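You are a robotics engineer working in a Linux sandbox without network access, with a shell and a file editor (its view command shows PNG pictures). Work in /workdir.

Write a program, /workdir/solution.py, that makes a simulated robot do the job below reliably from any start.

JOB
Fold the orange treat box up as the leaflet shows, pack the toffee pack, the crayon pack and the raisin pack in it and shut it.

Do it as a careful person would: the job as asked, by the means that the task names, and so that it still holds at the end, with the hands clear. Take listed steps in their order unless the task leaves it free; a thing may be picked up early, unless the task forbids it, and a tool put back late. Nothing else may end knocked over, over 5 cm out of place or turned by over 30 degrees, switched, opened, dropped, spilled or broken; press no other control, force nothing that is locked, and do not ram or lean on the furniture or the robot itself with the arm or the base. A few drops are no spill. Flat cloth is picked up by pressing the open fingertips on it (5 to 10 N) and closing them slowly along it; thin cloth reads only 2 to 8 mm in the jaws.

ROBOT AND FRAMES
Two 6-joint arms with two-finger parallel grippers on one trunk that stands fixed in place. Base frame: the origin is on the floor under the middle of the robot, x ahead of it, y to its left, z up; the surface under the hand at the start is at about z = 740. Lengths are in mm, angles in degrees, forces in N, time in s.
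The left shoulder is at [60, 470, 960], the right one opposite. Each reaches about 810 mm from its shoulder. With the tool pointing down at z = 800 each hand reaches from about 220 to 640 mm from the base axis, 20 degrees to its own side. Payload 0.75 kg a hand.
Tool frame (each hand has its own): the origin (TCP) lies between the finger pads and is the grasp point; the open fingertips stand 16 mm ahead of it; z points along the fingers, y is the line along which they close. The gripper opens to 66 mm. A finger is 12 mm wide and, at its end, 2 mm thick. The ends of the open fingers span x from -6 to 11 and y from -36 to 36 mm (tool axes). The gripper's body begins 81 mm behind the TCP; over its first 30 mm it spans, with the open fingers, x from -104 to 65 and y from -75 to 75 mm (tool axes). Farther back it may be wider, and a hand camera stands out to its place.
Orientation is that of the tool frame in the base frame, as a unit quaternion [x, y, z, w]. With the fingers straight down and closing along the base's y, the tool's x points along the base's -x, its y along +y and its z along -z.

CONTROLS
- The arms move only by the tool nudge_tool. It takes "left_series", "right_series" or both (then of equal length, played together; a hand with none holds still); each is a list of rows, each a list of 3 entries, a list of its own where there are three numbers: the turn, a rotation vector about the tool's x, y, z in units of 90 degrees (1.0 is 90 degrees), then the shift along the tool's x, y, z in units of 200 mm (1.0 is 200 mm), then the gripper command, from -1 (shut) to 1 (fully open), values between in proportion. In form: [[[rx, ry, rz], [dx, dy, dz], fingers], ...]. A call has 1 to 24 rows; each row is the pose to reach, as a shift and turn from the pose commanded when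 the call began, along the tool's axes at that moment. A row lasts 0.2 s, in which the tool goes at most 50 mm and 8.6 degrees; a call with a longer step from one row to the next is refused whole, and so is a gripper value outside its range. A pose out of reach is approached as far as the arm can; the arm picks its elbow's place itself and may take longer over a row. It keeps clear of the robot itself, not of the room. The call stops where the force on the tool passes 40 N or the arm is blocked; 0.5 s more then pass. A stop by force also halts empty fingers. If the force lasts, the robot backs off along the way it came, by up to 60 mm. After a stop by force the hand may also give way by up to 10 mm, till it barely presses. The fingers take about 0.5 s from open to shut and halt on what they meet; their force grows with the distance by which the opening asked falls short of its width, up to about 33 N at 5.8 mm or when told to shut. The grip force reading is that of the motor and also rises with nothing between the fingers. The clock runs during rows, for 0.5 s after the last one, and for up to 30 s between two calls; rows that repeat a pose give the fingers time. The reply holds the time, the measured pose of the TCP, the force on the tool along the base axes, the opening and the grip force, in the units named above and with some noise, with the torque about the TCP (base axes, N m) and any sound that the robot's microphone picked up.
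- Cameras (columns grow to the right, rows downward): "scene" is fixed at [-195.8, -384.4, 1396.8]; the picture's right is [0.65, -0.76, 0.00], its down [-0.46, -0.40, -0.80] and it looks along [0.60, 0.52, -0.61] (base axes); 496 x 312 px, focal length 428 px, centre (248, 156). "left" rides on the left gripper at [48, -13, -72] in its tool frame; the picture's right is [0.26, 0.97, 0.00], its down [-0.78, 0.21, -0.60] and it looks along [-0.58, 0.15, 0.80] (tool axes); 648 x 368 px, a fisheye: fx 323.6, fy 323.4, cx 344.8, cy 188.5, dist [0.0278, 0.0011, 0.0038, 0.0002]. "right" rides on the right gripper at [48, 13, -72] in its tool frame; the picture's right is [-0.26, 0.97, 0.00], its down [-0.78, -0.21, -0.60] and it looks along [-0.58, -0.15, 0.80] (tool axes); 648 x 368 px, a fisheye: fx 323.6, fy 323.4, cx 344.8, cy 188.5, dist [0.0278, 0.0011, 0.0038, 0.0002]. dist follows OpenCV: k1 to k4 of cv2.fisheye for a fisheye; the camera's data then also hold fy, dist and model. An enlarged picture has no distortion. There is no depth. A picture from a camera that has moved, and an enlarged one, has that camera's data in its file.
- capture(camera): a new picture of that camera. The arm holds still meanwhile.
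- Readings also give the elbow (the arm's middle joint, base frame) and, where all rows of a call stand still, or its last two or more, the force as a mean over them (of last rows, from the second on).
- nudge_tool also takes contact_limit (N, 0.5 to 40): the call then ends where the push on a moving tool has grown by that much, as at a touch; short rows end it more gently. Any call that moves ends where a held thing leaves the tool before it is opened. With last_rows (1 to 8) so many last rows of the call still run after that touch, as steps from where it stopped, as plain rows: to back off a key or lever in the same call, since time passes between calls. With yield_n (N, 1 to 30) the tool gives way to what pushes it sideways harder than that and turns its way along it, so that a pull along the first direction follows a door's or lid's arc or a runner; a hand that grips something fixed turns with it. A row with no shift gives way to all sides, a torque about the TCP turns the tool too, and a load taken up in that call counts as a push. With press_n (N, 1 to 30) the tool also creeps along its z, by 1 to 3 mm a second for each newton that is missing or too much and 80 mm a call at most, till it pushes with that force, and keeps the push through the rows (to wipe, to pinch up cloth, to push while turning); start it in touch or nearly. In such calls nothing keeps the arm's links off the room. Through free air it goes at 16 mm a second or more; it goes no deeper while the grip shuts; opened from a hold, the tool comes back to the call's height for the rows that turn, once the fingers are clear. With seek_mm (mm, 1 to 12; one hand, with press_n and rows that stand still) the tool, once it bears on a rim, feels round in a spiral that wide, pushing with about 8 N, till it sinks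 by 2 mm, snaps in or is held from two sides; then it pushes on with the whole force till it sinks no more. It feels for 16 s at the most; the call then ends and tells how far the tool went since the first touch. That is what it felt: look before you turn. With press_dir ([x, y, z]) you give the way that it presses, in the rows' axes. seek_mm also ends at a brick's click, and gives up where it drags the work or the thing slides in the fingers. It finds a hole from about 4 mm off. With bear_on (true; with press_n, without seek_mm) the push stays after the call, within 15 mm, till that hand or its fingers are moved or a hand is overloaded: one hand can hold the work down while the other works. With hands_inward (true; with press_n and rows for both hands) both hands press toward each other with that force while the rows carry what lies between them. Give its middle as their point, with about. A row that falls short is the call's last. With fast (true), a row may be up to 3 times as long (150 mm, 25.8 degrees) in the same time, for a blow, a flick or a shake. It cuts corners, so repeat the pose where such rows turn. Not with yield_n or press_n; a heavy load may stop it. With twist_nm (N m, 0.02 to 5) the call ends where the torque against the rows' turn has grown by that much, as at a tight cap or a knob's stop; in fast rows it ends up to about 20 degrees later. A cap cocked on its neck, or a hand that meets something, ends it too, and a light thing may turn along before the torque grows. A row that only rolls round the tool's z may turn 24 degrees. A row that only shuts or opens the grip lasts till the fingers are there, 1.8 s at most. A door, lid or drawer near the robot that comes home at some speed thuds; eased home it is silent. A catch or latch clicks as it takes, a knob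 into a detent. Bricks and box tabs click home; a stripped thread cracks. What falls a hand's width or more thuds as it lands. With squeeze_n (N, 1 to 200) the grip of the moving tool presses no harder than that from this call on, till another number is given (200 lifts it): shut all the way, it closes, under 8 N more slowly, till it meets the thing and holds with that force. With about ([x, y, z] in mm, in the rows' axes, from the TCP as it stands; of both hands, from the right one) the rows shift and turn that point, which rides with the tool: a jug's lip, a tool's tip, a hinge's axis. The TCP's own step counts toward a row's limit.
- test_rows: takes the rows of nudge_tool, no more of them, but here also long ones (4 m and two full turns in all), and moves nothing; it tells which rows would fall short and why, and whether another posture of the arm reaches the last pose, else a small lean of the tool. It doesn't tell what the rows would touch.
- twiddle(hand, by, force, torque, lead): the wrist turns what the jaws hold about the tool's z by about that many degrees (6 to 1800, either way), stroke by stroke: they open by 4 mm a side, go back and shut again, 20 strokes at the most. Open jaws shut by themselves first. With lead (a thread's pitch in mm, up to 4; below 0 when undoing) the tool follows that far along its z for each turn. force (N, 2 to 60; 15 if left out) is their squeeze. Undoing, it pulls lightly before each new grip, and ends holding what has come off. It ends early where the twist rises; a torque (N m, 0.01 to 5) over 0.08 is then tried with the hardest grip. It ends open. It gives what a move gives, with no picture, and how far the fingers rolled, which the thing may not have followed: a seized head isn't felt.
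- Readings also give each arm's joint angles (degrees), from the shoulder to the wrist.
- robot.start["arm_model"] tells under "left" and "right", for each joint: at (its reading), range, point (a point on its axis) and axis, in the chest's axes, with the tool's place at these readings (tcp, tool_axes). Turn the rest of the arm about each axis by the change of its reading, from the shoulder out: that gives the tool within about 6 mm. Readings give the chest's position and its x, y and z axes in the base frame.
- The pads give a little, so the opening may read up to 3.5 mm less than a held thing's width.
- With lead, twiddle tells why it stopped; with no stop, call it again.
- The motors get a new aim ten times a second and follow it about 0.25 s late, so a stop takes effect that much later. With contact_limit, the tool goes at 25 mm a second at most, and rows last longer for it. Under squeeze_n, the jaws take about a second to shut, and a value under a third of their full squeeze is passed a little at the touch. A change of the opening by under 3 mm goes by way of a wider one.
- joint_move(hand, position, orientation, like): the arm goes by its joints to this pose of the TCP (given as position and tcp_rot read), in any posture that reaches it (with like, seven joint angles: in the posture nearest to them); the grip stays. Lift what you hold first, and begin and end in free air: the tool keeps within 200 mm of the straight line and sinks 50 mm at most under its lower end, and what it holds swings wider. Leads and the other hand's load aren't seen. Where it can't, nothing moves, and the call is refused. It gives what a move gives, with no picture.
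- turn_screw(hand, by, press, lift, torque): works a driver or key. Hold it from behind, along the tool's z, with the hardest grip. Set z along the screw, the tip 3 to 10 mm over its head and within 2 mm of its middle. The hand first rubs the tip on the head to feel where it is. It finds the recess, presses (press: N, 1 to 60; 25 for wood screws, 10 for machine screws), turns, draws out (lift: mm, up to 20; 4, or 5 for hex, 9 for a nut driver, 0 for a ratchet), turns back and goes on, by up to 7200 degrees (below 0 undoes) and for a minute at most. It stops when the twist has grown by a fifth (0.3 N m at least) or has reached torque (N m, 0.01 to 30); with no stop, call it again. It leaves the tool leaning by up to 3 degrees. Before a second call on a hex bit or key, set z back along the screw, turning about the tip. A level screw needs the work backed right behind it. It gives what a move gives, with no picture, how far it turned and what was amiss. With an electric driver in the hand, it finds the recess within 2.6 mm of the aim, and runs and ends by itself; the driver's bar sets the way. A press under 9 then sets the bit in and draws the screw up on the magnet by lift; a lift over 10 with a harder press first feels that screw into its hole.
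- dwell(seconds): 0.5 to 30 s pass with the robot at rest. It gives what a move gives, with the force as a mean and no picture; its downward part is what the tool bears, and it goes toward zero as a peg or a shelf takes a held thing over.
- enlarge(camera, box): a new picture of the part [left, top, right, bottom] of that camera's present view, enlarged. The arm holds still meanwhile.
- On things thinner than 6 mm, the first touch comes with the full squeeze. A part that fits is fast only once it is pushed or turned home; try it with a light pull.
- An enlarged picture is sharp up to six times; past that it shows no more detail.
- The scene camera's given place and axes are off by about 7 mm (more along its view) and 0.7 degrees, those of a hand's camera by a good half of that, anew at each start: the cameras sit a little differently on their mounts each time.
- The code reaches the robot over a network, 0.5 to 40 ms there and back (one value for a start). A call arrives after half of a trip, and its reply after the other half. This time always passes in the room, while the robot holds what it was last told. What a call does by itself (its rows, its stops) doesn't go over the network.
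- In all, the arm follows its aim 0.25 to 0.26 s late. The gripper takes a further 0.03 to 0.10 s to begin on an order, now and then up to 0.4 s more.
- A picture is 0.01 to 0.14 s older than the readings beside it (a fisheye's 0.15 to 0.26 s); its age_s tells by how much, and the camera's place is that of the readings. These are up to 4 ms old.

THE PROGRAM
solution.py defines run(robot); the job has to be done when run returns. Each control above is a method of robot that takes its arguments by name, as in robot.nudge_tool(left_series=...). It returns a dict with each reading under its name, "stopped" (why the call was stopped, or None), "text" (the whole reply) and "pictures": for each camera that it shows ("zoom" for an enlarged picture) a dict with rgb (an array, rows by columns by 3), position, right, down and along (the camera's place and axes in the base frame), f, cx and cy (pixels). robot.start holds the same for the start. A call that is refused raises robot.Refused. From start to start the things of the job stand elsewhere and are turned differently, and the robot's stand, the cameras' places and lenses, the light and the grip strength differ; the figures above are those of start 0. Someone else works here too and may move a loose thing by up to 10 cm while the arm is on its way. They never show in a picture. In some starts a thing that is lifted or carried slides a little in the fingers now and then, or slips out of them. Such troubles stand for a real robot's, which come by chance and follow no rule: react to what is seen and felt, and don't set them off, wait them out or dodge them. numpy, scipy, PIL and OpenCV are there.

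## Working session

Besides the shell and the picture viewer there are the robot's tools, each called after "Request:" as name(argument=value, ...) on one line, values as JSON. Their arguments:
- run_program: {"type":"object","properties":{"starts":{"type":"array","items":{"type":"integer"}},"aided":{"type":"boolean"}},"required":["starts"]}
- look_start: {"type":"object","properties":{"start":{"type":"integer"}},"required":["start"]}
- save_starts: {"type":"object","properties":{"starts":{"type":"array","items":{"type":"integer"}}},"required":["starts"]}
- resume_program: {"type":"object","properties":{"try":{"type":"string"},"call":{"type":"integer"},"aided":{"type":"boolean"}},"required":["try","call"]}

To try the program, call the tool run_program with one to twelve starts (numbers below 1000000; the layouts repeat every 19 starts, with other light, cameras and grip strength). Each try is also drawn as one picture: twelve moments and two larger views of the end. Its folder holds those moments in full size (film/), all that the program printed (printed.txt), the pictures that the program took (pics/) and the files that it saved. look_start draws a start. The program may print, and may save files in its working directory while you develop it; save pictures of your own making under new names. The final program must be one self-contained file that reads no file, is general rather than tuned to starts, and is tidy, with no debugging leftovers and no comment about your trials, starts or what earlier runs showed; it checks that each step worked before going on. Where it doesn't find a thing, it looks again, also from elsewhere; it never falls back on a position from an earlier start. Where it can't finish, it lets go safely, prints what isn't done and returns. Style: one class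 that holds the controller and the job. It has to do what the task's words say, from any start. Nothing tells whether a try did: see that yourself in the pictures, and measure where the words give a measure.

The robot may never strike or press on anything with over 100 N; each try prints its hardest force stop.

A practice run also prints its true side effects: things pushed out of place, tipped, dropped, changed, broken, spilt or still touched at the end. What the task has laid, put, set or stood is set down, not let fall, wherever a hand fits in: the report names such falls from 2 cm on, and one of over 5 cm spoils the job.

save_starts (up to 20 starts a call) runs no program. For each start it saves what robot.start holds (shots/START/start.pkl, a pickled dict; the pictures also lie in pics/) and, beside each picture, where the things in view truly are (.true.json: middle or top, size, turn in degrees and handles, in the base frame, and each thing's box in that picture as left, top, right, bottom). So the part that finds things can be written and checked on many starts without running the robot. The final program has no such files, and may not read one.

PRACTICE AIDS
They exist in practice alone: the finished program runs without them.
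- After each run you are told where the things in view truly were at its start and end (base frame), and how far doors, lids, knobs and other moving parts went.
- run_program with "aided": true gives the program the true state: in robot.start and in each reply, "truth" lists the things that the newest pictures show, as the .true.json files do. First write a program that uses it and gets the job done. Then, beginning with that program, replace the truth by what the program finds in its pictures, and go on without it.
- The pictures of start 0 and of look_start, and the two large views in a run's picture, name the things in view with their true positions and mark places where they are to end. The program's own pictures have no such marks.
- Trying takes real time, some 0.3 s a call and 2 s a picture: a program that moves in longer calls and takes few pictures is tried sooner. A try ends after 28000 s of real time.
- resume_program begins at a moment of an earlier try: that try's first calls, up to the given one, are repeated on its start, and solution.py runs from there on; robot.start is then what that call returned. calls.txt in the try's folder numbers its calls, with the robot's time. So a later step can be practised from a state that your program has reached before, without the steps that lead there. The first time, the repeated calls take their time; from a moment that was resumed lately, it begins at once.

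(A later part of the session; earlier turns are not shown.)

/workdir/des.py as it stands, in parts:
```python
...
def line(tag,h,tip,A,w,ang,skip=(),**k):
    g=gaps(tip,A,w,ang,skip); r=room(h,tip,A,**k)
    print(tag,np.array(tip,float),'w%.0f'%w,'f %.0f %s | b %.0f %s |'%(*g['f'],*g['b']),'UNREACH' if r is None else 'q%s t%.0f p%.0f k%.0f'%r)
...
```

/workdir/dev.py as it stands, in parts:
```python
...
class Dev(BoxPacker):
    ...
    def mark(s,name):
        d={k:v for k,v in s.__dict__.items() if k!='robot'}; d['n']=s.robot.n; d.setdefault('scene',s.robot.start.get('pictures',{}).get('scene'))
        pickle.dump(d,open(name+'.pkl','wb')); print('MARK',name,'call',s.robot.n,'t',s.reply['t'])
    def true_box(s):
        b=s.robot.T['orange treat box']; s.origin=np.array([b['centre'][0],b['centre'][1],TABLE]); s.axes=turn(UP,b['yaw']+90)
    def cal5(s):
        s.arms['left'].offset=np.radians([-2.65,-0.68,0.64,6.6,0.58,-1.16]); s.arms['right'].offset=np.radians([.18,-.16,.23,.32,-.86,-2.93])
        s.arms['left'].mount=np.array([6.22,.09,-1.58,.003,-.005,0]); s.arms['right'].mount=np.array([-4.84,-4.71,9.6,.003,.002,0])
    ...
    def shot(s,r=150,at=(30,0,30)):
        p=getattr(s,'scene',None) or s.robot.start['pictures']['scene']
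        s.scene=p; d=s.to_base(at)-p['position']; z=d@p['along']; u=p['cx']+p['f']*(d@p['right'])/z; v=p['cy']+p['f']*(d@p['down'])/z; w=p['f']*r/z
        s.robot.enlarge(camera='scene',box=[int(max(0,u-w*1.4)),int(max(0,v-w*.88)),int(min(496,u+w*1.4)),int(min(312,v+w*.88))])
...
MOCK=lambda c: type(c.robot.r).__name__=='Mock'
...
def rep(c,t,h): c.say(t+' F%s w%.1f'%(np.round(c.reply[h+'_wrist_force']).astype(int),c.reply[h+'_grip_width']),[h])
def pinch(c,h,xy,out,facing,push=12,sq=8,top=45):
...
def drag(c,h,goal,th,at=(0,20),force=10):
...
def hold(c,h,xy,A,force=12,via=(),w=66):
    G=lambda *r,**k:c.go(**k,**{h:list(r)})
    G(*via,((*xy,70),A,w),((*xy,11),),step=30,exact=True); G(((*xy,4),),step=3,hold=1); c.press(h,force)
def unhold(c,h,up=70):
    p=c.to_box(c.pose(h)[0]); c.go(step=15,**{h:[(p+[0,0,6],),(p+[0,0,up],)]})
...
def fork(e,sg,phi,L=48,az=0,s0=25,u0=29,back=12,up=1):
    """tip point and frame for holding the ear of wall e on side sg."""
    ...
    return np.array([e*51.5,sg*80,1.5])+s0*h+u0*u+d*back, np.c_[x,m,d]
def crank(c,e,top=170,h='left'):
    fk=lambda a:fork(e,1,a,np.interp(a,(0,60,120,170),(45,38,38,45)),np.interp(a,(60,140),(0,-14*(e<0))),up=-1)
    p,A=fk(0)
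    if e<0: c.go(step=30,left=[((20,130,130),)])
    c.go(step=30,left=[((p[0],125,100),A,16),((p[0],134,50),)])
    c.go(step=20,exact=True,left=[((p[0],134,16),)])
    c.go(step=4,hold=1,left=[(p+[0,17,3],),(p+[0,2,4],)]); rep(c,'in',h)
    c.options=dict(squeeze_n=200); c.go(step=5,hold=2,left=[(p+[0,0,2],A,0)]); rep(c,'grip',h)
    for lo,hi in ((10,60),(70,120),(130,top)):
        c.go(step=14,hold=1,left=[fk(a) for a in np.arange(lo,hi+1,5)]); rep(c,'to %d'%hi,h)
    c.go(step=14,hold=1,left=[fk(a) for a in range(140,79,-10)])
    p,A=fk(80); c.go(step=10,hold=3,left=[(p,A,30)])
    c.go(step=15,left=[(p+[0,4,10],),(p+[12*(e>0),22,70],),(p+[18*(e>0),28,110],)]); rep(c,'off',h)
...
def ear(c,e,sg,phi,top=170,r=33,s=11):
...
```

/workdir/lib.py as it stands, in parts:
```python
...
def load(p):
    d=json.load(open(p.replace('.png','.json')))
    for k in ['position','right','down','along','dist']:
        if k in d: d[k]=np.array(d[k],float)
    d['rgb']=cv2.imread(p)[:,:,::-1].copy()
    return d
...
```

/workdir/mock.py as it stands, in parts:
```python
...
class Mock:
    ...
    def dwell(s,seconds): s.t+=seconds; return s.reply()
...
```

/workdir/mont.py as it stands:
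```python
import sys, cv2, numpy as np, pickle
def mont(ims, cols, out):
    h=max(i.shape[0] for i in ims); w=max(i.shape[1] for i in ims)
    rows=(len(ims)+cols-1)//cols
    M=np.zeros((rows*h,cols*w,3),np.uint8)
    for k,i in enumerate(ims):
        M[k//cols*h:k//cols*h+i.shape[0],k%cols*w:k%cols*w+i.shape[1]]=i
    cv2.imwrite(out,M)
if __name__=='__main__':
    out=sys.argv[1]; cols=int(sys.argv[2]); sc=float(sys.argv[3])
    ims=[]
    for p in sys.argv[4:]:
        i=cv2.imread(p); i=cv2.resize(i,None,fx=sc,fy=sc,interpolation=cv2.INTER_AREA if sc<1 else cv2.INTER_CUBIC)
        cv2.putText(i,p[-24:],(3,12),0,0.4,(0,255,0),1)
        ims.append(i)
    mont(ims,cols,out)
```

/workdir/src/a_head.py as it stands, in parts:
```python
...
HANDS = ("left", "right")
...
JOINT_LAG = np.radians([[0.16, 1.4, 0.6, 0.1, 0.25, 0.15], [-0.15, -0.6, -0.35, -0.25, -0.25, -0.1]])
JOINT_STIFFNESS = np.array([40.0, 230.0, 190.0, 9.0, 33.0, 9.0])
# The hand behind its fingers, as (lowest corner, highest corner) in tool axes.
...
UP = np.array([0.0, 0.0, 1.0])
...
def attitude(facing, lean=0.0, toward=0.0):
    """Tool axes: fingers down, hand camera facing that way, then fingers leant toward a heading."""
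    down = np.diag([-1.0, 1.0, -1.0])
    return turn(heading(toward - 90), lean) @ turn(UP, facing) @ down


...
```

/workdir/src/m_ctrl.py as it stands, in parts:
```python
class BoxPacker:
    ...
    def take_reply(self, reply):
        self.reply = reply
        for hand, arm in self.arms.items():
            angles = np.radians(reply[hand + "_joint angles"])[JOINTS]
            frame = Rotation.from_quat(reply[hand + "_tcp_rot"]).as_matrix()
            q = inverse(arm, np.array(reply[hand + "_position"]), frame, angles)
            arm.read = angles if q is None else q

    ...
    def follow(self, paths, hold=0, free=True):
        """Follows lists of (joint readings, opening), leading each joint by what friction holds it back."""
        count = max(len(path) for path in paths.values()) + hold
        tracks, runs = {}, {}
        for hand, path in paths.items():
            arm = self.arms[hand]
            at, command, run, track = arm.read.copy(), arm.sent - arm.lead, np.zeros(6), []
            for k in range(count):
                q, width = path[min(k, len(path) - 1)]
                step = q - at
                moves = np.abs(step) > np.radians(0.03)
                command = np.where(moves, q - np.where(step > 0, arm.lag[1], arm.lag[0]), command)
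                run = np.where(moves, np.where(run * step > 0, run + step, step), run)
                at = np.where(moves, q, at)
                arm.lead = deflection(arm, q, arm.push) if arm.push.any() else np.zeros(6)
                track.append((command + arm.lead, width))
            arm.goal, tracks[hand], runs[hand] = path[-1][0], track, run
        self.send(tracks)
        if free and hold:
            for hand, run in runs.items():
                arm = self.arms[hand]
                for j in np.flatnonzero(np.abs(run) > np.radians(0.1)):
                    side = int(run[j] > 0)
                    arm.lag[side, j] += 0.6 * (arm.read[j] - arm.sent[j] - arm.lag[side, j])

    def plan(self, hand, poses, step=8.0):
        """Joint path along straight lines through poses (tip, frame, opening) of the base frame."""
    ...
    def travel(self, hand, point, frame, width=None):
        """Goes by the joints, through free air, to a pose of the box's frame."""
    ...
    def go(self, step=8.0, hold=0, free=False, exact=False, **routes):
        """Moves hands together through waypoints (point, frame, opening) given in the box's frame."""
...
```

```bash
cd /workdir && ls runs | tail -8 && ls runs/042_start5 runs/042_start5/pics runs/042_start5/film && cat runs/042_start5/printed.txt && ls v && cat des.py && cat mock.py
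```

```text
035_start5
036_start5
037_start5
038_start5
039_start5
040_start5
041_start5
042_start5
runs/042_start5:
calls.txt
film
film.png
half.pkl
pics
printed.txt
solution.py
squeezed.pkl

runs/042_start5/film:
00_248s.png
01_248s.png
02_248s.png
03_262s.png
04_262s.png
05_262s.png
06_262s.png
07_262s.png
08_262s.png
09_267s.png
10_267s.png
11_267s.png

runs/042_start5/pics:
192_zoom.json
192_zoom.png
145 over F[-3 -5  4] w61.4 R[ -9.4 -69.3  55. ] e[-9.4  6.7 -3.6] box[0. 1. 1.] -0 t0 F=75 lfe=78 rfe=116 lbe=83 rbe=120 li=16 ro=89 rt=77 ri=15 B~74
146 roll F[-5  2  9] w60.2 R[ -8.5 -70.4  44.9] e[-8.5  4.1  0.3] box[0. 1. 1.] -0 t0 F=75 lfe=78 rfe=95 lbe=83 rbe=118 li=16 ro=91 rt=45 ri=64 B~75
147 roll F[-8  2 13] w55.4 R[ -6.7 -69.1  41. ] e[-6.7  5.4  6.4] box[0. 1. 1.] -0 t0 F=75 lfe=78 rfe=104 lbe=83 rbe=116 li=16 ro=94 rt=27 ri=88 B~75
MARK half call 147 t 260.2
148 roll F[-11   2  15] w40.3 R[ -5.8 -66.5  39.7] e[-5.8  3.5  8.1] box[0. 1. 1.] 1 t0 F=75 lfe=78 rfe=90 lbe=83 rbe=101 li=16 ro=90 rt=17 ri=104 B~72
149 roll F[0 2 7] w28.5 R[ -2.  -70.9  25.3] e[-2.   1.1  0.7] box[0. 1. 1.] 1 t0 F=75 lfe=78 rfe=89 lbe=83 rbe=89 li=16 ro=89 rt=42 ri=107 B~72
150 roll F[-1  4 15] w23.7 R[ -2.1 -70.8  24.8] e[-2.1  5.2  4.2] box[0. 1. 1.] 1 t0 F=75 lfe=78 rfe=89 lbe=83 rbe=89 li=16 ro=89 rt=42 ri=111 B~73
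151 roll F[ 4 15 -1] w20.5 R[ -3.4 -72.3  25. ] e[-3.4  7.2  5.4] box[0. 1. 1.] -0 t0 F=75 lfe=78 rfe=89 lbe=83 rbe=89 li=16 ro=90 rt=42 ri=114 B~73
152 squeezed F[0 4 7] w19.8 R[ -3.5 -72.6  24.9] e[-3.5  7.4  5.3] box[0. 1. 1.] -0 t0 F=76 lfe=78 rfe=89 lbe=83 rbe=89 li=16 ro=90 rt=43 ri=114 B~74
MARK squeezed call 152 t 265.6
153 let go F[-1  4  4] w40.6 R[ -3.5 -76.   21.6] e[-3.5  4.   2. ] box[0. 1. 1.] -0 t0 F=76 lfe=78 rfe=89 lbe=83 rbe=89 li=16 ro=89 rt=44 ri=108 B~74
a.png
b.png
import pickle,numpy as np
exec(open('/workdir/src/a_head.py').read()+open('/workdir/src/b_box.py').read())
np.set_printoptions(precision=0,suppress=True,linewidth=200)
def _pts(o):
    lo,hi=o.min(0),o.max(0); G=np.stack(np.meshgrid(np.arange(lo[0],hi[0],4),np.arange(lo[1],hi[1],4)),-1).reshape(-1,2)
    G=G[[cv2.pointPolygonTest(o.astype(np.float32),(float(x),float(y)),False)>0 for x,y in G]]
    E=np.concatenate([a+(b-a)*np.linspace(0,1,2+int(np.linalg.norm(b-a)/2))[:,None] for a,b in zip(o,np.roll(o,-1,0))])
    P=np.r_[G,E]; return np.c_[P,np.full(len(P),1.5)]
PTS={k:_pts(p.outline) for k,p in PANELS.items()}
def finger_sd(P,w):
    x,y,z=P[:,0],np.abs(P[:,1])-w/2,16-P[:,2]
    d=np.stack([-z,z-89,np.maximum((-1.7-z*.364-x)*.94,-27-x),np.maximum((x-8.7-z*.26)*.97,x-28),(np.maximum(z-25,0)*.09-y) if w>1 else -99+0*y,np.maximum((y-2-z*.416)*.923,y-27)],1)
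    return d.max(1)
def gaps(tip,A,w,ang,skip=()):
    F=folded(ang); o=np.array(tip,float)-A@TIP; out={'f':(99,''),'b':(99,'')}
    for k,P in PTS.items():
        if k in skip: continue
        Q=(P@F[k][0].T+F[k][1]-o)@A; d=finger_sd(Q,w); i=d.argmin()
        out['f']=min(out['f'],(d[i]-1.5,k+'@%d'%(16-Q[i,2])))
        bs=[gap_to_blocks(Q,HAND_BLOCKS[j:j+1]) for j in range(5)]
        out['b']=min(out['b'],(min(bs)-1.5,k+':'+['rail','mot','d405','cam','wrist'][int(np.argmin(bs))]))
    return out
S=pickle.load(open('/workdir/shots/5/start.pkl','rb')); AR={h:make_arm(S,h) for h in HANDS}
def ikq(h,tip,R,flip=False):
    a=AR[h]
    for q4,q6 in ((0,0),(1.4,0),(-1.4,0),(0,2),(0,-2),(1.4,2),(1.4,-2),(-1.4,2),(-1.4,-2)):
        q=inverse(a,tip-R@TIP,R,np.array([a.rest[0],.6,1.6,q4,-1 if flip else 1.,q6]))
        if q is not None:
            q=(q+np.pi)%(2*np.pi)-np.pi
            if (q[4]>0)!=flip: return q
def room(h,tip,A,org=(370,108),th=0):
    B=turn(UP,th); t=B@np.array(tip,float)+[*org,740]; R=B@A; q=ikq(h,t,R)
    if q is None: return None
    p,r,J,_=forward(AR[h],q); P=block_points(HAND_BLOCKS)@r.T+p; F=J[4]+np.linspace(0,1,8)[:,None]*(J[2]-J[4])
    return np.degrees(q),P[:,2].min()-740,np.maximum(P[:,0]-160,P[:,2]-830).min(),min(np.maximum(430-P[:,1],P[:,2]-885).min(),np.maximum(430-F[:,1],F[:,2]-885).min()-35)
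def line(tag,h,tip,A,w,ang,skip=(),**k):
    g=gaps(tip,A,w,ang,skip); r=room(h,tip,A,**k)
    print(tag,np.array(tip,float),'w%.0f'%w,'f %.0f %s | b %.0f %s |'%(*g['f'],*g['b']),'UNREACH' if r is None else 'q%s t%.0f p%.0f k%.0f'%r)
def earpt(e,sg,phi,a,A,r=33,s=11,more=0):
    p=np.radians(phi); hh=np.array([e*np.cos(p),0,np.sin(p)]); n=np.array([-e*np.sin(p),0,np.cos(p)]); Y=np.array([0,sg,0.])
    a=np.radians(a); u=Y*np.cos(a)+n*np.sin(a); o=Y*np.sin(a)-n*np.cos(a)
    q=np.array([e*51.5,sg*80,1.5])+s*hh+r*u+o*(1.5+5.5*abs(o@A[:,0])+2*abs(o@A[:,1])+more); q[2]=max(q[2],16); return q
def margin(h,tip,A,w,ang,skip=(),fing=None,org=(370,108)):
    r=room(h,tip,A,org=org)
    if r is None: return -99
    q,t,p,k=r; m=min(abs(q[4])-6,t-5,p-20,k+8,(170-abs(q[5]))*.7,(170-abs(q[3]))*.7,(68-q[1])*2,122-q[4])
    if m<0: return m
    g=gaps(tip,A,w,ang,skip); m=min(m,g['b'][0])
    if fing is not None: m=min(m,(g['f'][0]+fing)*5)
    return m
def search(f,lo,hi,n=400,seed=0,top=3):
    rg=np.random.default_rng(seed); lo,hi=np.array(lo,float),np.array(hi,float); R=[]
    def ev(x):
        m=99; bar=max([r[0] for r in R],default=-99)-12
        for v in f(x):
            m=min(m,v)
            if m<bar: break
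        return m
    for k in range(n): x=rg.uniform(lo,hi); R.append((ev(x),tuple(x)))
    R.sort(reverse=True); out=[]
    for m,x in R:
        if all(np.abs((np.array(x)-o[1])/(hi-lo+1e-9)).max()>.15 for o in out): out.append([m,np.array(x)])
        if len(out)==top: break
    for o in out:
        for k in range(60):
            x=np.clip(o[1]+rg.normal(size=len(lo))*(hi-lo)*.04*(1-k/70),lo,hi); m=99
            for v in f(x):
                m=min(m,v)
                if m<o[0]: break
            if m>o[0]: o[:]=m,x
        print('  ',o[1],'%.0f'%o[0])
import sys,pickle,json,runpy,os,copy,numpy as np
from scipy.spatial.transform import Rotation as Rot
GAP=float(os.environ.get('GAP',20))
class Mock:
    class Refused(Exception): pass
    def __init__(s,G,n,state=None):
        s.G=G; s.start=pickle.load(open(f'/workdir/shots/{n}/start.pkl','rb')); T={}
        for c in ['scene','left','right']:
            for t in json.load(open(f'/workdir/shots/{n}/pics/000_{c}.true.json'))['things']: T[t['name']]=t
        s.start['truth']=list(T.values()); s.t=0; s.calls=0; s.pics=0
        s.arms={h:G['make_arm'](s.start,h) for h in('left','right')}; s.q={h:a.rest.copy() for h,a in s.arms.items()}; s.c=copy.deepcopy(s.q); s.w={h:66 for h in s.q}
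        s.qlog=[]; s.off={h:np.zeros(6) for h in s.q}
    def sync(s,dev):
        for h,a in dev.arms.items(): s.q[h]=a.read.copy(); s.c[h]=a.sent.copy(); s.off[h]=a.offset
    def nudge_tool(s,**kw):
        G=s.G
        H=[h for h in s.q if kw.get(h+'_series') is not None]; base={h:G['forward'](s.arms[h],s.c[h])[:2] for h in H}
        n=len(kw[H[0]+'_series']); assert 1<=n<=24; gaps=[]; low=plat=buck=999
        for k in range(n):
            for h in H:
                r,d,g=kw[h+'_series'][k]; a=s.arms[h]; p0,r0=base[h]
                assert -1<=g<=1
                s.c[h]=G['inverse'](a,p0+r0@np.array(d)*200,r0@G['rot'](np.array(r)*np.pi/2),s.c[h]); s.w[h]=(g+1)*33
                s.q[h]=np.clip(s.q[h],s.c[h]+G['JOINT_LAG'][1],s.c[h]+G['JOINT_LAG'][0])
                s.qlog.append((h,s.q[h].copy()))
            for h in H:
                p,r,J,_=G['forward'](s.arms[h],s.c[h]+s.off[h]); P=G['block_points'](G['HAND_BLOCKS'])@r.T+p
                low=min(low,P[:,2].min()-740); plat=min(plat,np.maximum(P[:,0]-160,P[:,2]-830).min())
                F=J[4]+np.linspace(0,1,8)[:,None]*(J[2]-J[4]); buck=min(buck,np.maximum(430-P[:,1],P[:,2]-885).min(),np.maximum(430-F[:,1],F[:,2]-885).min()-35)
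            gaps.append(G['arm_gap'](s.arms,{h:s.c[h]+s.off[h] for h in s.c},s.w))
        if min(gaps)<GAP: print('   GAP call',s.calls+1,np.round(gaps).astype(int))
        if low<-6 or plat<12 or buck<0: print('   ROOM call',s.calls+1,'table %.0f platform %.0f bucket %.0f'%(low,plat,buck))
        s.t+=n*.2+.5; s.calls+=1
        return s.reply()
    def joint_move(s,hand,position,orientation,like):
        s.c[hand]=np.radians(np.delete(like,2)); s.q[hand]=s.c[hand].copy(); s.t+=3; s.calls+=1; return s.reply()
    def reply(s):
        o=dict(stopped=None,text='t: 0',t=round(s.t,1),truth=s.start['truth'])
        for h,q in s.q.items():
            p,r=s.G['forward'](s.arms[h],q)[:2]
            o[h+'_position']=p; o[h+'_tcp_rot']=Rot.from_matrix(r).as_quat(); o[h+'_joint angles']=np.insert(np.degrees(q),2,0); o[h+'_wrist_force']=[0,0,0]; o[h+'_wrist_torque']=[0,0,0]; o[h+'_grip_width']=s.w[h]; o[h+'_gripper_force']=0
        return o
    def dwell(s,seconds): s.t+=seconds; return s.reply()
    def capture(s,camera): s.pics+=1; return dict(text='taken',stopped=None,pictures={camera:s.start['pictures'][camera]})
    def enlarge(s,camera,box): s.pics+=1; return dict(text='taken',stopped=None,pictures={'zoom':s.start['pictures'][camera]})
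if __name__=='__main__':
    os.makedirs('/tmp/m',exist_ok=True); os.chdir('/tmp/m')
    G=runpy.run_path('/workdir/solution.py')
    m=Mock(G,int(sys.argv[1]) if len(sys.argv)>1 else 5)
    G['run'](m)
    print('mock ok t=%.0f calls=%d pics=%d'%(m.t,m.calls,m.pics))
    for h in m.q:
        Q=np.degrees([q for k,q in m.qlog if k==h])
        if len(Q): print(h,Q.min(0).round(),Q.max(0).round())
```

```bash
cd /workdir && python3 - <<'E'
import json
d=json.load(open('shots/5/pics/'+[f for f in __import__('os').listdir('shots/5/pics') if f.endswith('left.true.json')][0]))
for t in (d if isinstance(d,list) else d.get('things',d)): print(t)
E
ls runs/001* runs/002* runs/003*
```

```text
{'name': 'orange treat box', 'centre': [399.0, 89.0, 741.0], 'size': [166.0, 103.0, 3.0], 'yaw': -88.0, 'tilt': 0, 'foot_top_z': [740.0, 743.0], 'box': [236, -17, 438, 132]}
{'name': 'toffee pack', 'centre': [337.0, -168.0, 749.0], 'size': [36.0, 62.0, 18.0], 'yaw': -99.0, 'tilt': 0, 'foot_top_z': [740.0, 758.0], 'box': [71, -94, 144, 0]}
{'name': 'orange treat box inside', 'top': [403.0, 89.0, 743.0], 'size': [122.0, 76.0], 'yaw': -88.0}
{'name': 'crayon pack', 'centre': [540.0, -110.0, 748.0], 'size': [30.0, 70.0, 17.0], 'yaw': -93.0, 'tilt': 0, 'foot_top_z': [740.0, 757.0], 'box': [119, 104, 151, 147]}
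{'name': 'raisin pack', 'centre': [519.0, -186.0, 749.0], 'size': [34.0, 50.0, 18.0], 'yaw': -90.0, 'tilt': 0, 'foot_top_z': [740.0, 758.0], 'box': [67, 81, 107, 137]}
{'name': 'orange treat box back wall', 'centre': [475.0, 91.0, 741.0], 'moves': 'turns', 'axis': [0.04, -1.0, 0.0], 'pivot': [451.0, 91.0, 741.0], 'now': -0.0, 'shut_open': [90.0, 0.0], 'box': [235, 87, 396, 172]}
{'name': 'orange treat box front wall', 'centre': [323.0, 86.0, 741.0], 'moves': 'turns', 'axis': [-0.04, 1.0, 0.0], 'pivot': [348.0, 87.0, 741.0], 'now': 0.0, 'shut_open': [90.0, 0.0], 'box': [254, -65, 452, 31]}
{'name': 'orange treat box left outer wall', 'centre': [395.0, 197.0, 741.0], 'moves': 'turns', 'axis': [1.0, 0.04, 0.0], 'pivot': [396.0, 172.0, 741.0], 'now': -0.0, 'shut_open': [90.0, 0.0], 'box': [395, 28, 488, 145]}
{'name': 'orange treat box left back ear', 'centre': [470.0, 193.0, 741.0], 'handles': [[465.0, 211.0, 741.0]], 'moves': 'turns', 'axis': [1.0, 0.04, 0.0], 'pivot': [473.0, 171.0, 741.0], 'now': 0.0, 'shut_open': [90.0, 0.0], 'box': [380, 131, 436, 173]}
{'name': 'orange treat box left front ear', 'centre': [321.0, 188.0, 741.0], 'handles': [[324.0, 205.0, 741.0]], 'moves': 'turns', 'axis': [1.0, 0.04, 0.0], 'pivot': [319.0, 166.0, 741.0], 'now': -0.0, 'shut_open': [90.0, 0.0], 'box': [426, -20, 489, 43]}
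{'name': 'orange treat box left wall top', 'centre': [394.0, 224.0, 741.0], 'moves': 'turns', 'axis': [1.0, 0.04, 0.0], 'pivot': [394.0, 221.0, 741.0], 'now': -0.0, 'shut_open': [90.0, 0.0], 'box': [439, 47, 491, 143]}
{'name': 'orange treat box right outer wall', 'centre': [403.0, -19.0, 741.0], 'moves': 'turns', 'axis': [-1.0, -0.04, 0.0], 'pivot': [402.0, 5.0, 741.0], 'now': -0.0, 'shut_open': [90.0, 0.0], 'box': [191, -30, 258, 92]}
{'name': 'orange treat box left inner wall', 'centre': [393.0, 251.0, 741.0], 'handles': [[393.0, 268.0, 741.0]], 'moves': 'turns', 'axis': [1.0, 0.04, 0.0], 'pivot': [394.0, 228.0, 741.0], 'now': 0.0, 'shut_open': [90.0, 0.0], 'box': [444, 50, 529, 154]}
{'name': 'orange treat box right back ear', 'centre': [477.0, -11.0, 741.0], 'handles': [[474.0, -28.0, 741.0]], 'moves': 'turns', 'axis': [-1.0, -0.04, 0.0], 'pivot': [479.0, 12.0, 741.0], 'now': 0.0, 'shut_open': [90.0, 0.0], 'box': [194, 81, 241, 123]}
{'name': 'orange treat box right front ear', 'centre': [328.0, -16.0, 741.0], 'handles': [[333.0, -33.0, 741.0]], 'moves': 'turns', 'axis': [-1.0, -0.04, 0.0], 'pivot': [325.0, 6.0, 741.0], 'now': -0.0, 'shut_open': [90.0, 0.0], 'box': [211, -68, 271, -12]}
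{'name': 'orange treat box lid', 'centre': [549.0, 94.0, 741.0], 'moves': 'turns', 'axis': [0.04, -1.0, 0.0], 'pivot': [499.0, 92.0, 741.0], 'now': -0.0, 'shut_open': [90.0, 0.0], 'box': [234, 136, 373, 239]}
runs/002_start18:
calls.txt
film
film.png
pics
printed.txt
solution.py

runs/003_start18:
calls.txt
film
film.png
pics
printed.txt
solution.pyls: cannot access 'runs/001*': No such file or directory
```

```bash
cd /workdir && ls runs/002_start18/pics runs/003_start18/pics runs/004*/pics; cat runs/003_start18/calls.txt
```

```text
runs/002_start18/pics:
000_left.json
000_left.png
000_right.json
000_right.png
000_scene.json
000_scene.png
001_zoom.json
001_zoom.png
002_zoom.json
002_zoom.png
003_zoom.json
003_zoom.png
004_zoom.json
004_zoom.png
005_zoom.json
005_zoom.png
006_zoom.json
006_zoom.png

runs/003_start18/pics:
000_left.json
000_left.png
000_right.json
000_right.png
000_scene.json
000_scene.png
001_zoom.json
001_zoom.png
002_zoom.json
002_zoom.png
003_zoom.json
003_zoom.png
004_zoom.json
004_zoom.png
005_zoom.json
005_zoom.png
006_zoom.json
006_zoom.png
007_zoom.json
007_zoom.png
008_zoom.json
008_zoom.png
009_zoom.json
009_zoom.png
010_zoom.json
010_zoom.png
011_zoom.json
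011_zoom.png
012_zoom.json
012_zoom.png
013_zoom.json
013_zoom.png
014_zoom.json
014_zoom.png
015_zoom.json
015_zoom.png
016_zoom.json
016_zoom.png
017_zoom.json
017_zoom.png
018_zoom.json
018_zoom.png

runs/004_start18/pics:
000_left.json
000_left.png
000_right.json
000_right.png
000_scene.json
000_scene.png
002_left.json
002_left.png
005_left.json
005_left.png
006_zoom.json
006_zoom.png
008_left.json
008_left.png
009_zoom.json
009_zoom.png
012_left.json
012_left.png
013_zoom.json
013_zoom.png
014_zoom.json
014_zoom.png
016_left.json
016_left.png
017_zoom.json
017_zoom.png
018_zoom.json
018_zoom.png
1 0.0 s enlarge
2 0.1 s enlarge
3 0.1 s enlarge
4 0.1 s enlarge
5 0.1 s enlarge
6 0.2 s enlarge
7 0.2 s enlarge
8 0.2 s enlarge
9 0.2 s enlarge
10 0.3 s enlarge
11 0.3 s enlarge
12 0.3 s enlarge
13 0.3 s enlarge
14 0.4 s enlarge
15 0.4 s enlarge
16 0.4 s enlarge
17 0.4 s enlarge
18 0.5 s enlarge
```

View /workdir/runs/042_start5/pics/192_zoom.png

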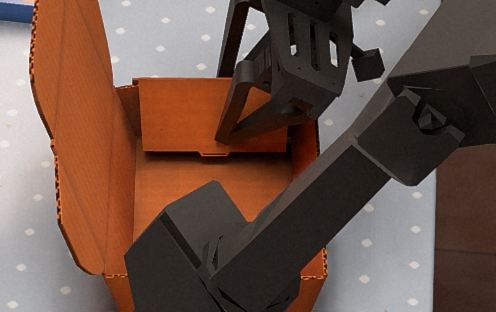

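```bash
cd /workdir && rm -f v/a.png; python3 mont.py v/a.png 3 1 runs/004_start18/pics/0{06,09,13,14,17,18}_zoom.png
```

```text
(no output)
```

View /workdir/v/a.png

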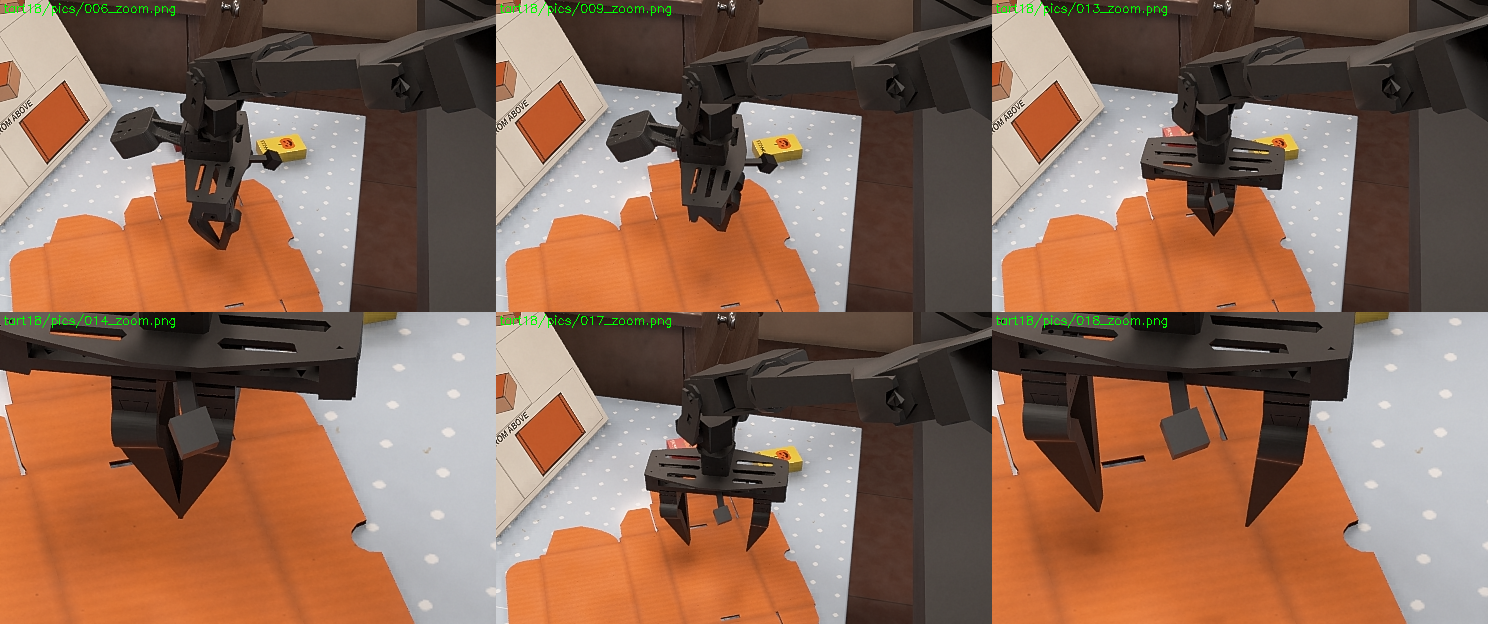

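```bash
cd /workdir && rm -f v/a.png; python3 mont.py v/a.png 4 0.8 runs/003_start18/pics/0{01,02,03,04,05,06,07,08,09,10,11,12}_zoom.png
```

```text
(no output)
```

View /workdir/v/a.png

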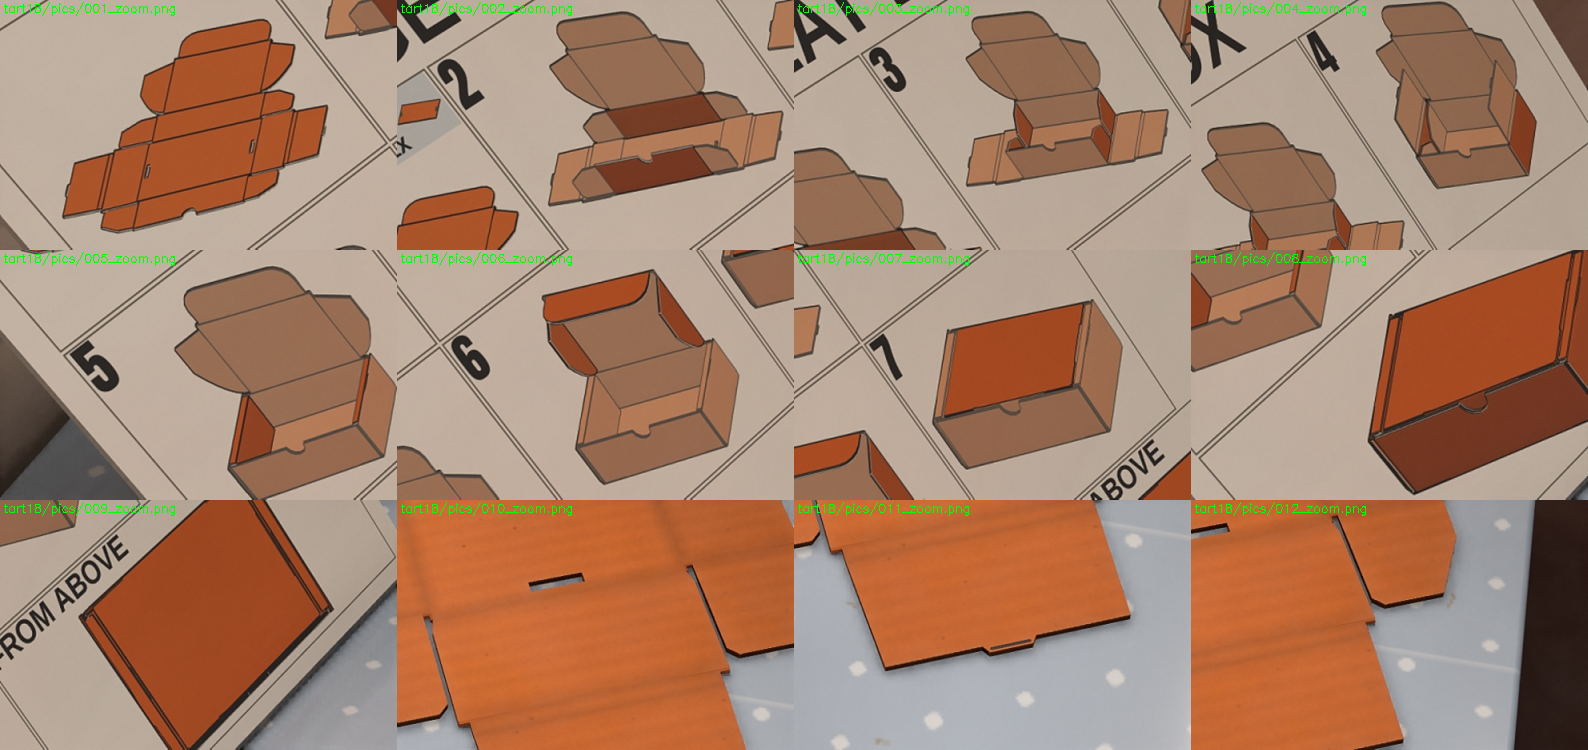

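```bash
cd /workdir && ls ex; for f in e15 e17 e18 e20 e21; do echo "## $f"; cat ex/$f.py; done; cat runs/033_start5/printed.txt | cut -c1-170
```

```text
e1.py
e10.py
e11.py
e12.py
e13.py
e14.py
e15.py
e16.py
e17.py
e18.py
e19.py
e2.py
e20.py
e21.py
e22.py
e3.py
e4.py
e5.py
e6.py
e7.py
e8.py
e9.py
## e15
def run(robot):
    c=Dev(robot); c.cal5(); c.true_box(); h='left'
    tb=(lambda:None) if MOCK(c) else c.true_box
    drag(c,h,(362,120),0,force=15)
    pinch(c,h,(70,68),90,0,12,8,38); tb()
    pinch(c,h,(-70,68),90,0,12,8,38); tb()
    pinch(c,h,(25,126),90,0,12,8,38); tb()
    c.go(step=30,left=[((60,100,110),fork(-1,1,0,45,up=-1)[1],16),((60,100,110),fork(-1,1,90,38,up=-1)[1]),((70,110,110),fork(1,1,0,45,up=-1)[1])])
    hold(c,'right',(0,-135),attitude(0,40,90),15,via=[((0,-150,150),)],w=0); tb(); c.mark('held')
    crank(c,1); tb(); c.mark('wall1')
    crank(c,-1); tb(); c.mark('walls'); c.shot()
## e17
def run(robot):
    c=Dev(robot,state='/workdir/runs/034_start5/lears.pkl'); h='left'; c.arms[h].lag=JOINT_LAG.copy()
    G=lambda *r,**k:c.go(**k,left=list(r))
    c.travel(h,(-40,60,130),attitude(0,25,-45))
    P=(-51.5,20,1.5); W=lambda a,off:arc(P,180,38,a,off)
    G(((-90,20,80),),(W(60,10),),step=20)
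    for top in (85,100,115):
        G(*[(W(a,7),) for a in range(70,top+1,5)],step=6,hold=2); rep(c,'in %d'%top,h)
        G(*[(W(a,7),) for a in range(top,49,-10)],step=8,hold=3); rep(c,'rest',h)
    G(((-90,20,80),),((-20,20,80),attitude(0,0,0)),((-20,20,36),),step=20)
    for low in (60,45):
        G(*[(W(a,-8),) for a in range(100,low-1,-5)],step=6,hold=2); rep(c,'out %d'%low,h)
        G((W(110,-8),),step=8,hold=3); rep(c,'rest',h)
    G(((-20,20,80),),((-100,20,80),attitude(0,25,-45)),(W(40,10),),step=20)
    for top in (90,110):
        G(*[(W(a,7),) for a in range(50,top+1,5)],step=6,hold=2); rep(c,'in %d'%top,h)
        G(*[(W(a,7),) for a in range(top,39,-10)],step=8,hold=3); rep(c,'rest',h)
## e18
def run(robot):
    c=Dev(robot,state='/workdir/runs/033_start5/walls.pkl'); h='left'
    tb=(lambda:None) if MOCK(c) else c.true_box
    ear(c,-1,1,78,160); tb()
    ear(c,1,1,74,160); tb(); c.mark('lears')
    roll1(c,1); c.mark('up'); roll2(c,1); c.mark('rolled'); c.shot(110,(0,40,30))
## e20
def run(robot):
    c=Dev(robot,state='/workdir/runs/036_start5/lears.pkl'); h='left'
    tb=(lambda:None) if MOCK(c) else c.true_box
    wallin(c,1); wallin(c,-1); tb(); c.mark('in')
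    roll1(c,1); c.mark('up'); roll4(c,1); c.shot(110,(0,40,30))
## e21
def run(robot):
    c=Dev(robot,state='/workdir/runs/036_start5/lears.pkl'); h='left'
    tb=(lambda:None) if MOCK(c) else c.true_box
    unhold(c,'right',60); c.go(step=30,right=[((0,-150,110),)])
    c.travel('left',(0,140,100),attitude(167,41,-104),0); hold(c,'left',(0,112),None,15,w=0); tb()
    ear(c,-1,-1,78,160); tb()
    ear(c,1,-1,70,160); tb(); c.mark('ears')
    wallin2(c,1,-1); wallin2(c,-1,-1); tb(); c.mark('in')
    lift(c,-1); c.mark('up'); over(c,-1); c.mark('over')
4 pressed F[ 1 -4 22] w65.6 L[-0.3 19.8  3.9] e[-0.3 -0.2  0.9] box[0. 0. 1.] 0 t0 
5 dragged F[ 5 -6  8] w65.6 L[ 0.7 21.3  4. ] e[1.  1.6 1. ] box[10. -8.  1.] 1 t0 
6 up F[ 0  1 -2] w65.9 L[-0.6 18.  53.6] e[-0.3 -1.8  0.6] box[ 9. -8.  1.] 1 t0 
14 squeeze F[-2  4 14] w57.6 L[70.4 98.5  2.6] e[0.4 2.  0.4] box[0. 0. 2.] 0 t0 
15 tilted F[-2 13 22] w53.8 L[70.9 85.8 20.3] e[ 0.9 -3.5 -1.4] box[ 5. -9.  2.] 3 t0 lbe=45
17 away F[ 3 -2 -1] w65.6 L[70.4 99.7 71.3] e[ 0.4  1.3 -1.4] box[  5. -11.   2.] 3 t0 lbe=19
23 squeeze F[-1  5 15] w57.3 L[-69.   98.9   2.6] e[1.  2.4 0.4] box[-1.  1.  2.] 0 t0 lbe=19
24 tilted F[ 0 13 23] w53.1 L[-68.1  87.5  21.3] e[ 1.9 -1.8 -0.4] box[ 2. -0.  2.] 2 t0 lfe=48 lbe=19
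26 away F[ 2 -5 -1] w65.9 L[-67.5  96.8  75. ] e[ 2.5 -1.6  2.2] box[ 2. -2.  2.] 2 t0 lfe=20 lbe=19
33 squeeze F[-4  6 18] w58.6 L[ 26.  157.9   2.5] e[1.  3.4 0.3] box[0. 1. 2.] -0 t0 lfe=20 lbe=19
34 tilted F[-1 12 24] w54.7 L[ 26.2 145.2  20.9] e[ 1.2 -2.1 -0.7] box[ 6. -5.  2.] 2 t0 lfe=20 lbe=19 lt=6 li=41
36 away F[ 4 -2  0] w65.6 L[ 25.5 156.3  74.6] e[ 0.5 -0.2  1.8] box[ 5. -8.  2.] 2 t0 lfe=20 lbe=19 li=16
MARK held call 44 t 68.9
50 in F[-3  2  1] w16.6 L[77.6 94.1 16.3] e[ 1.1  0.1 -1.2] box[-0. -1.  2.] 0 t1 lbe=32 li=16
51 grip F[ 2 -2  1] w1.9 L[77.2 91.9 14.3] e[ 0.7 -0.2 -1.2] box[-1. -1.  2.] 0 t0 lbe=44 li=16
52 to 60 F[ 7 -3  0] w7.0 L[60.5 94.4 30.8] e[10.  -2.7  9.3] box[-4. -1.  5.] 1 t2 B=29 lbe=40 li=16 LID~29
53 to 120 F[-3 -2  2] w2.6 L[53.  93.6 25.8] e[ 0.5 -3.5  4.3] box[ 0. -3.  5.] -1 t3 lbe=-33 lo=3 li=16 ro=-12 rt=7 B~112 LID~112
54 to 170 F[6 0 7] w5.8 L[40.9 90.5 24.6] e[10.5 -1.7  7.3] box[ 1. -3.  5.] -1 t2 lbe=-39 rbe=-8 li=16 ro=-10 rt=6 B~142 LID~142
57 off F[-2  0 -2] w29.8 L[ 68.4 129.  128.4] e[0.7 0.1 0.6] box[ 0. -3.  2.] -1 t0 li=16 B~73
MARK wall1 call 57 t 97.2
64 in F[-1  3  3] w16.0 L[-76.1  93.5  16.6] e[ 0.4 -0.5 -0.9] box[0. 0. 3.] 0 t0 lfe=32 li=16 B~74 LID~74
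65 grip F[-3  5  2] w1.9 L[-75.6  91.8  15.3] e[ 0.9 -0.2 -0.2] box[0. 0. 2.] 0 t0 lfe=44 li=16 B~73 LID~74
66 to 60 F[-5  2  0] w6.4 L[-54.9  93.8  24.8] e[-4.4 -3.3  3.3] box[ 4. -2.  3.] -1 t1 F=35 lfe=42 li=16 B~73
67 to 120 F[ 0 -2 -4] w2.2 L[-49.6  97.2  22.6] e[ 1.8 -1.6  2.6] box[ 4. -2.  6.] -1 t1 F=116 lfe=-26 li=16 ro=-7 rt=5 B~73
68 to 170 F[-14  12  14] w6.1 L[-40.2  93.   19.8] e[-7.8  0.4  2.6] box[ 5. -3.  4.] -1 t2 F=144 lfe=-38 rfe=-13 li=16 ro=-8 rt=5 B~73
71 off F[ 0  1 -2] w29.8 L[-46.9 128.5 131.9] e[ 1.7 -0.   3.8] box[ 7. -3.  2.] -2 t0 rfe=-6 li=16 B~73 F~78 LID~74
MARK walls call 71 t 129.6
```

```bash
cd /workdir && cat > t2.py <<'E'
from des import *
ang={'front':90,'back':90}
for s in HANDS: ang[s+' back ear']=ang[s+' front ear']=82
for f in (90,-90):
  for L in (45,55,65,72):
    line('R %d %d'%(f,L),'right',(0,-70,36),attitude(f,L,90),30,ang,skip=('right back ear','right front ear'))
for f in (90,-90):
  for L in (45,55,65,72):
    line('L %d %d'%(f,L),'left',(0,70,36),attitude(f,L,-90),30,ang,skip=('left back ear','left front ear'))
E
python3 t2.py
```

```text
R 90 45 [  0. -70.  36.] w30 f 8 right wing@70 | b 2 right wing:rail | q[  49.   44.   88.   71.   29. -100.] t53 p135 k386
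R 90 55 [  0. -70.  36.] w30 f 8 right wing@61 | b 15 right wing:rail | q[  47.   46.   93.   97.   34. -127.] t35 p135 k414
R 90 65 [  0. -70.  36.] w30 f 8 right wing@58 | b 15 right inner:cam | q[  45.   49.   95.  113.   44. -143.] t18 p135 k441
R 90 72 [  0. -70.  36.] w30 f 11 right wing@51 | b 3 right inner:cam | q[  44.   52.   96.  120.   52. -151.] t5 p135 k459
R -90 45 [  0. -70.  36.] w30 f 8 right wing@64 | b 6 right wing:rail | q[49. 44. 89. 73. 29. 78.] t30 p135 k409
R -90 55 [  0. -70.  36.] w30 f 8 right wing@61 | b 18 right wing:rail | q[47. 46. 93. 98. 35. 51.] t3 p135 k427
R -90 65 [  0. -70.  36.] w30 f 9 right wing@55 | b 12 right inner:d405 | q[ 45.  50.  95. 114.  44.  35.] t-24 p135 k443
R -90 72 [  0. -70.  36.] w30 f 13 right wing@45 | b 3 right inner:d405 | q[ 44.  53.  96. 121.  52.  28.] t-41 p135 k454
L 90 45 [ 0. 70. 36.] w30 f 8 left wing@58 | b 6 left wing:rail | q[ 24.  30. 123.  83.  41.  41.] t30 p135 k49
L 90 55 [ 0. 70. 36.] w30 f 8 left wing@60 | b 18 left wing:rail | q[ 20.  34. 124.  93.  50.  27.] t3 p135 k28
L 90 65 [ 0. 70. 36.] w30 f 9 left wing@55 | b 12 left inner:d405 | q[ 17.  40. 123.  99.  61.  18.] t-24 p135 k14
L 90 72 [ 0. 70. 36.] w30 f 13 left wing@46 | b 3 left inner:d405 | q[ 15.  45. 122. 101.  69.  13.] t-41 p135 k6
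L -90 45 [ 0. 70. 36.] w30 f 8 left wing@58 | b 2 left wing:rail | q[  25.   29.  122.   83.   40. -138.] t53 p135 k54
L -90 55 [ 0. 70. 36.] w30 f 8 left wing@59 | b 15 left wing:rail | q[  21.   33.  124.   93.   50. -152.] t35 p135 k33
L -90 65 [ 0. 70. 36.] w30 f 8 left wing@58 | b 15 left inner:cam | q[  18.   39.  124.   99.   61. -161.] t18 p135 k17
L -90 72 [ 0. 70. 36.] w30 f 11 left wing@51 | b 3 left inner:cam | q[  16.   43.  123.  101.   69. -166.] t5 p135 k9
```

```bash
cd /workdir && python3 - <<'E'
s=open('src/m_ctrl.py').read()
s=s.replace("""                    arm.lag[side, j] += 0.6 * (arm.read[j] - arm.sent[j] - arm.lag[side, j])
""","""                    arm.lag[side, j] += 0.6 * (arm.read[j] - arm.sent[j] - arm.lag[side, j])
                arm.lag = np.clip(arm.lag, JOINT_LAG - LAG_SPREAD, JOINT_LAG + LAG_SPREAD)
""")
open('src/m_ctrl.py','w').write(s)
s=open('src/a_head.py').read()
s=s.replace("JOINT_STIFFNESS =","LAG_SPREAD = np.radians([0.2, 0.7, 0.5, 0.4, 0.3, 0.2])\nJOINT_STIFFNESS =")
open('src/a_head.py','w').write(s)
s=open('dev.py').read()
s=s.replace("def crank(c,e,top=170,h='left'):","def crank(c,e,top=170,h='left',dwell=0):")
s=s.replace("""    c.go(step=14,hold=1,left=[fk(a) for a in range(140,79,-10)])""","""    if dwell: c.take_reply(c.robot.dwell(seconds=dwell)); rep(c,'dwelt',h)
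    c.go(step=14,hold=1,left=[fk(a) for a in range(140,79,-10)])""")
s+='''
def earpress(c,sg,f=12):
    h=HANDS[sg<0]; G=lambda *r,**k:c.go(**k,**{h:list(r)}); A=attitude(-sg*90,60,-sg*90)
    c.travel(h,(0,sg*120,110),A,42); G(((0,sg*68,62),),step=20,exact=True); G(((0,sg*68,49),),step=4,hold=1); rep(c,'on ears',h)
    c.arms[h].push=-f*UP*(not MOCK(c)); G(((0,sg*68,46),None,38),((0,sg*68,38),None,12),step=1.5,hold=2); rep(c,'pressed',h)
'''
open('dev.py','w').write(s)
E
cat > ex/e23.py <<'E'
def run(robot):
    c=Dev(robot); c.cal5(); c.true_box(); h='left'
    tb=(lambda:None) if MOCK(c) else c.true_box
    drag(c,h,(362,120),0,force=15)
    pinch(c,h,(70,68),90,0,12,8,38); tb()
    pinch(c,h,(-70,68),90,0,12,8,38); tb()
    c.go(step=30,left=[((60,100,110),fork(-1,1,0,45,up=-1)[1],16),((60,100,110),fork(-1,1,90,38,up=-1)[1]),((70,110,110),fork(1,1,0,45,up=-1)[1])])
    hold(c,'right',(0,-118),attitude(0,40,90),15,via=[((0,-150,150),)],w=0); tb(); c.mark('held')
    crank(c,1,dwell=10); tb(); c.mark('wall1')
    crank(c,-1,dwell=10); tb(); c.mark('walls')
    ear(c,-1,1,80,160); tb()
    ear(c,1,1,77,160); tb(); c.mark('lears')
    unhold(c,'right',60); c.go(step=30,right=[((0,-150,110),)])
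    c.travel('left',(0,140,100),attitude(167,41,-104),0); hold(c,'left',(0,112),None,15,w=0); tb()
    ear(c,-1,-1,78,160); tb()
    ear(c,1,-1,72,160); tb(); c.mark('ears')
    earpress(c,-1); c.mark('pressed'); c.shot(110,(0,-40,30))
E
./b ex/e23.py && python3 mock.py 5 | tail -22 | cut -c1-150
```

```text
57 off F[0 0 0] w0.0 L[-28.4 132.1 116.8] e[0. 0. 0.] box[ 37. -31.   1.] 2 t0 
61 ear 90 F[0 0 0] w0.0 L[21.8 83.7 19.7] e[-0. -0.  0.] box[ 37. -31.   1.] 2 t0 
62 ear 140 F[0 0 0] w0.0 L[29.5 58.  17.9] e[-0. -0.  0.] box[ 37. -31.   1.] 2 t0 
63 ear 160 F[0 0 0] w0.0 L[38.  50.9 16. ] e[0. 0. 0.] box[ 37. -31.   1.] 2 t0 
65 off F[0 0 0] w0.0 L[ 29.  131.6 118. ] e[0. 0. 0.] box[ 37. -31.   1.] 2 t0 
MARK lears call 65 t 147.7
   ROOM call 64 table -10 platform 129 bucket 435
75 ear 90 F[0 0 0] w0.0 R[-21.5 -86.   19.1] e[ 0. -0.  0.] box[ 37. -31.   1.] 2 t0 
76 ear 140 F[0 0 0] w0.0 R[-28.1 -58.9  17.7] e[ 0. -0.  0.] box[ 37. -31.   1.] 2 t0 
77 ear 160 F[0 0 0] w0.0 R[-36.3 -51.4  16. ] e[-0. -0.  0.] box[ 37. -31.   1.] 2 t0 
79 off F[0 0 0] w0.0 R[ -27.9 -130.1  117.8] e[0. 0. 0.] box[ 37. -31.   1.] 2 t0 
83 ear 90 F[0 0 0] w0.0 R[ 23.5 -85.4  22.2] e[0. 0. 0.] box[ 37. -31.   1.] 2 t0 
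84 ear 140 F[0 0 0] w0.0 R[ 31.4 -57.7  19.6] e[0. 0. 0.] box[ 37. -31.   1.] 2 t0 
85 ear 160 F[0 0 0] w0.0 R[ 39.3 -50.9  17. ] e[0. 0. 0.] box[ 37. -31.   1.] 2 t0 
87 off F[0 0 0] w0.0 R[  31.  -132.4  119.8] e[0. 0. 0.] box[ 37. -31.   1.] 2 t0 
MARK ears call 87 t 185.9
91 on ears F[0 0 0] w42.0 R[ -0. -68.  49.] e[ 0. -0. -0.] box[ 37. -31.   1.] 2 t0 
92 pressed F[0 0 0] w12.0 R[  0. -68.  38.] e[ 0. -0. -0.] box[ 37. -31.   1.] 2 t0 
MARK pressed call 92 t 198.4
mock ok t=198 calls=90 pics=1
left [ 12.   3.  63. -32.  23. -75.] [ 62.  57. 144. 139.  90. 151.]
right [  43.   15.   58.  -25.   27. -132.] [ 62.  55. 106. 107.  88. 103.]
```

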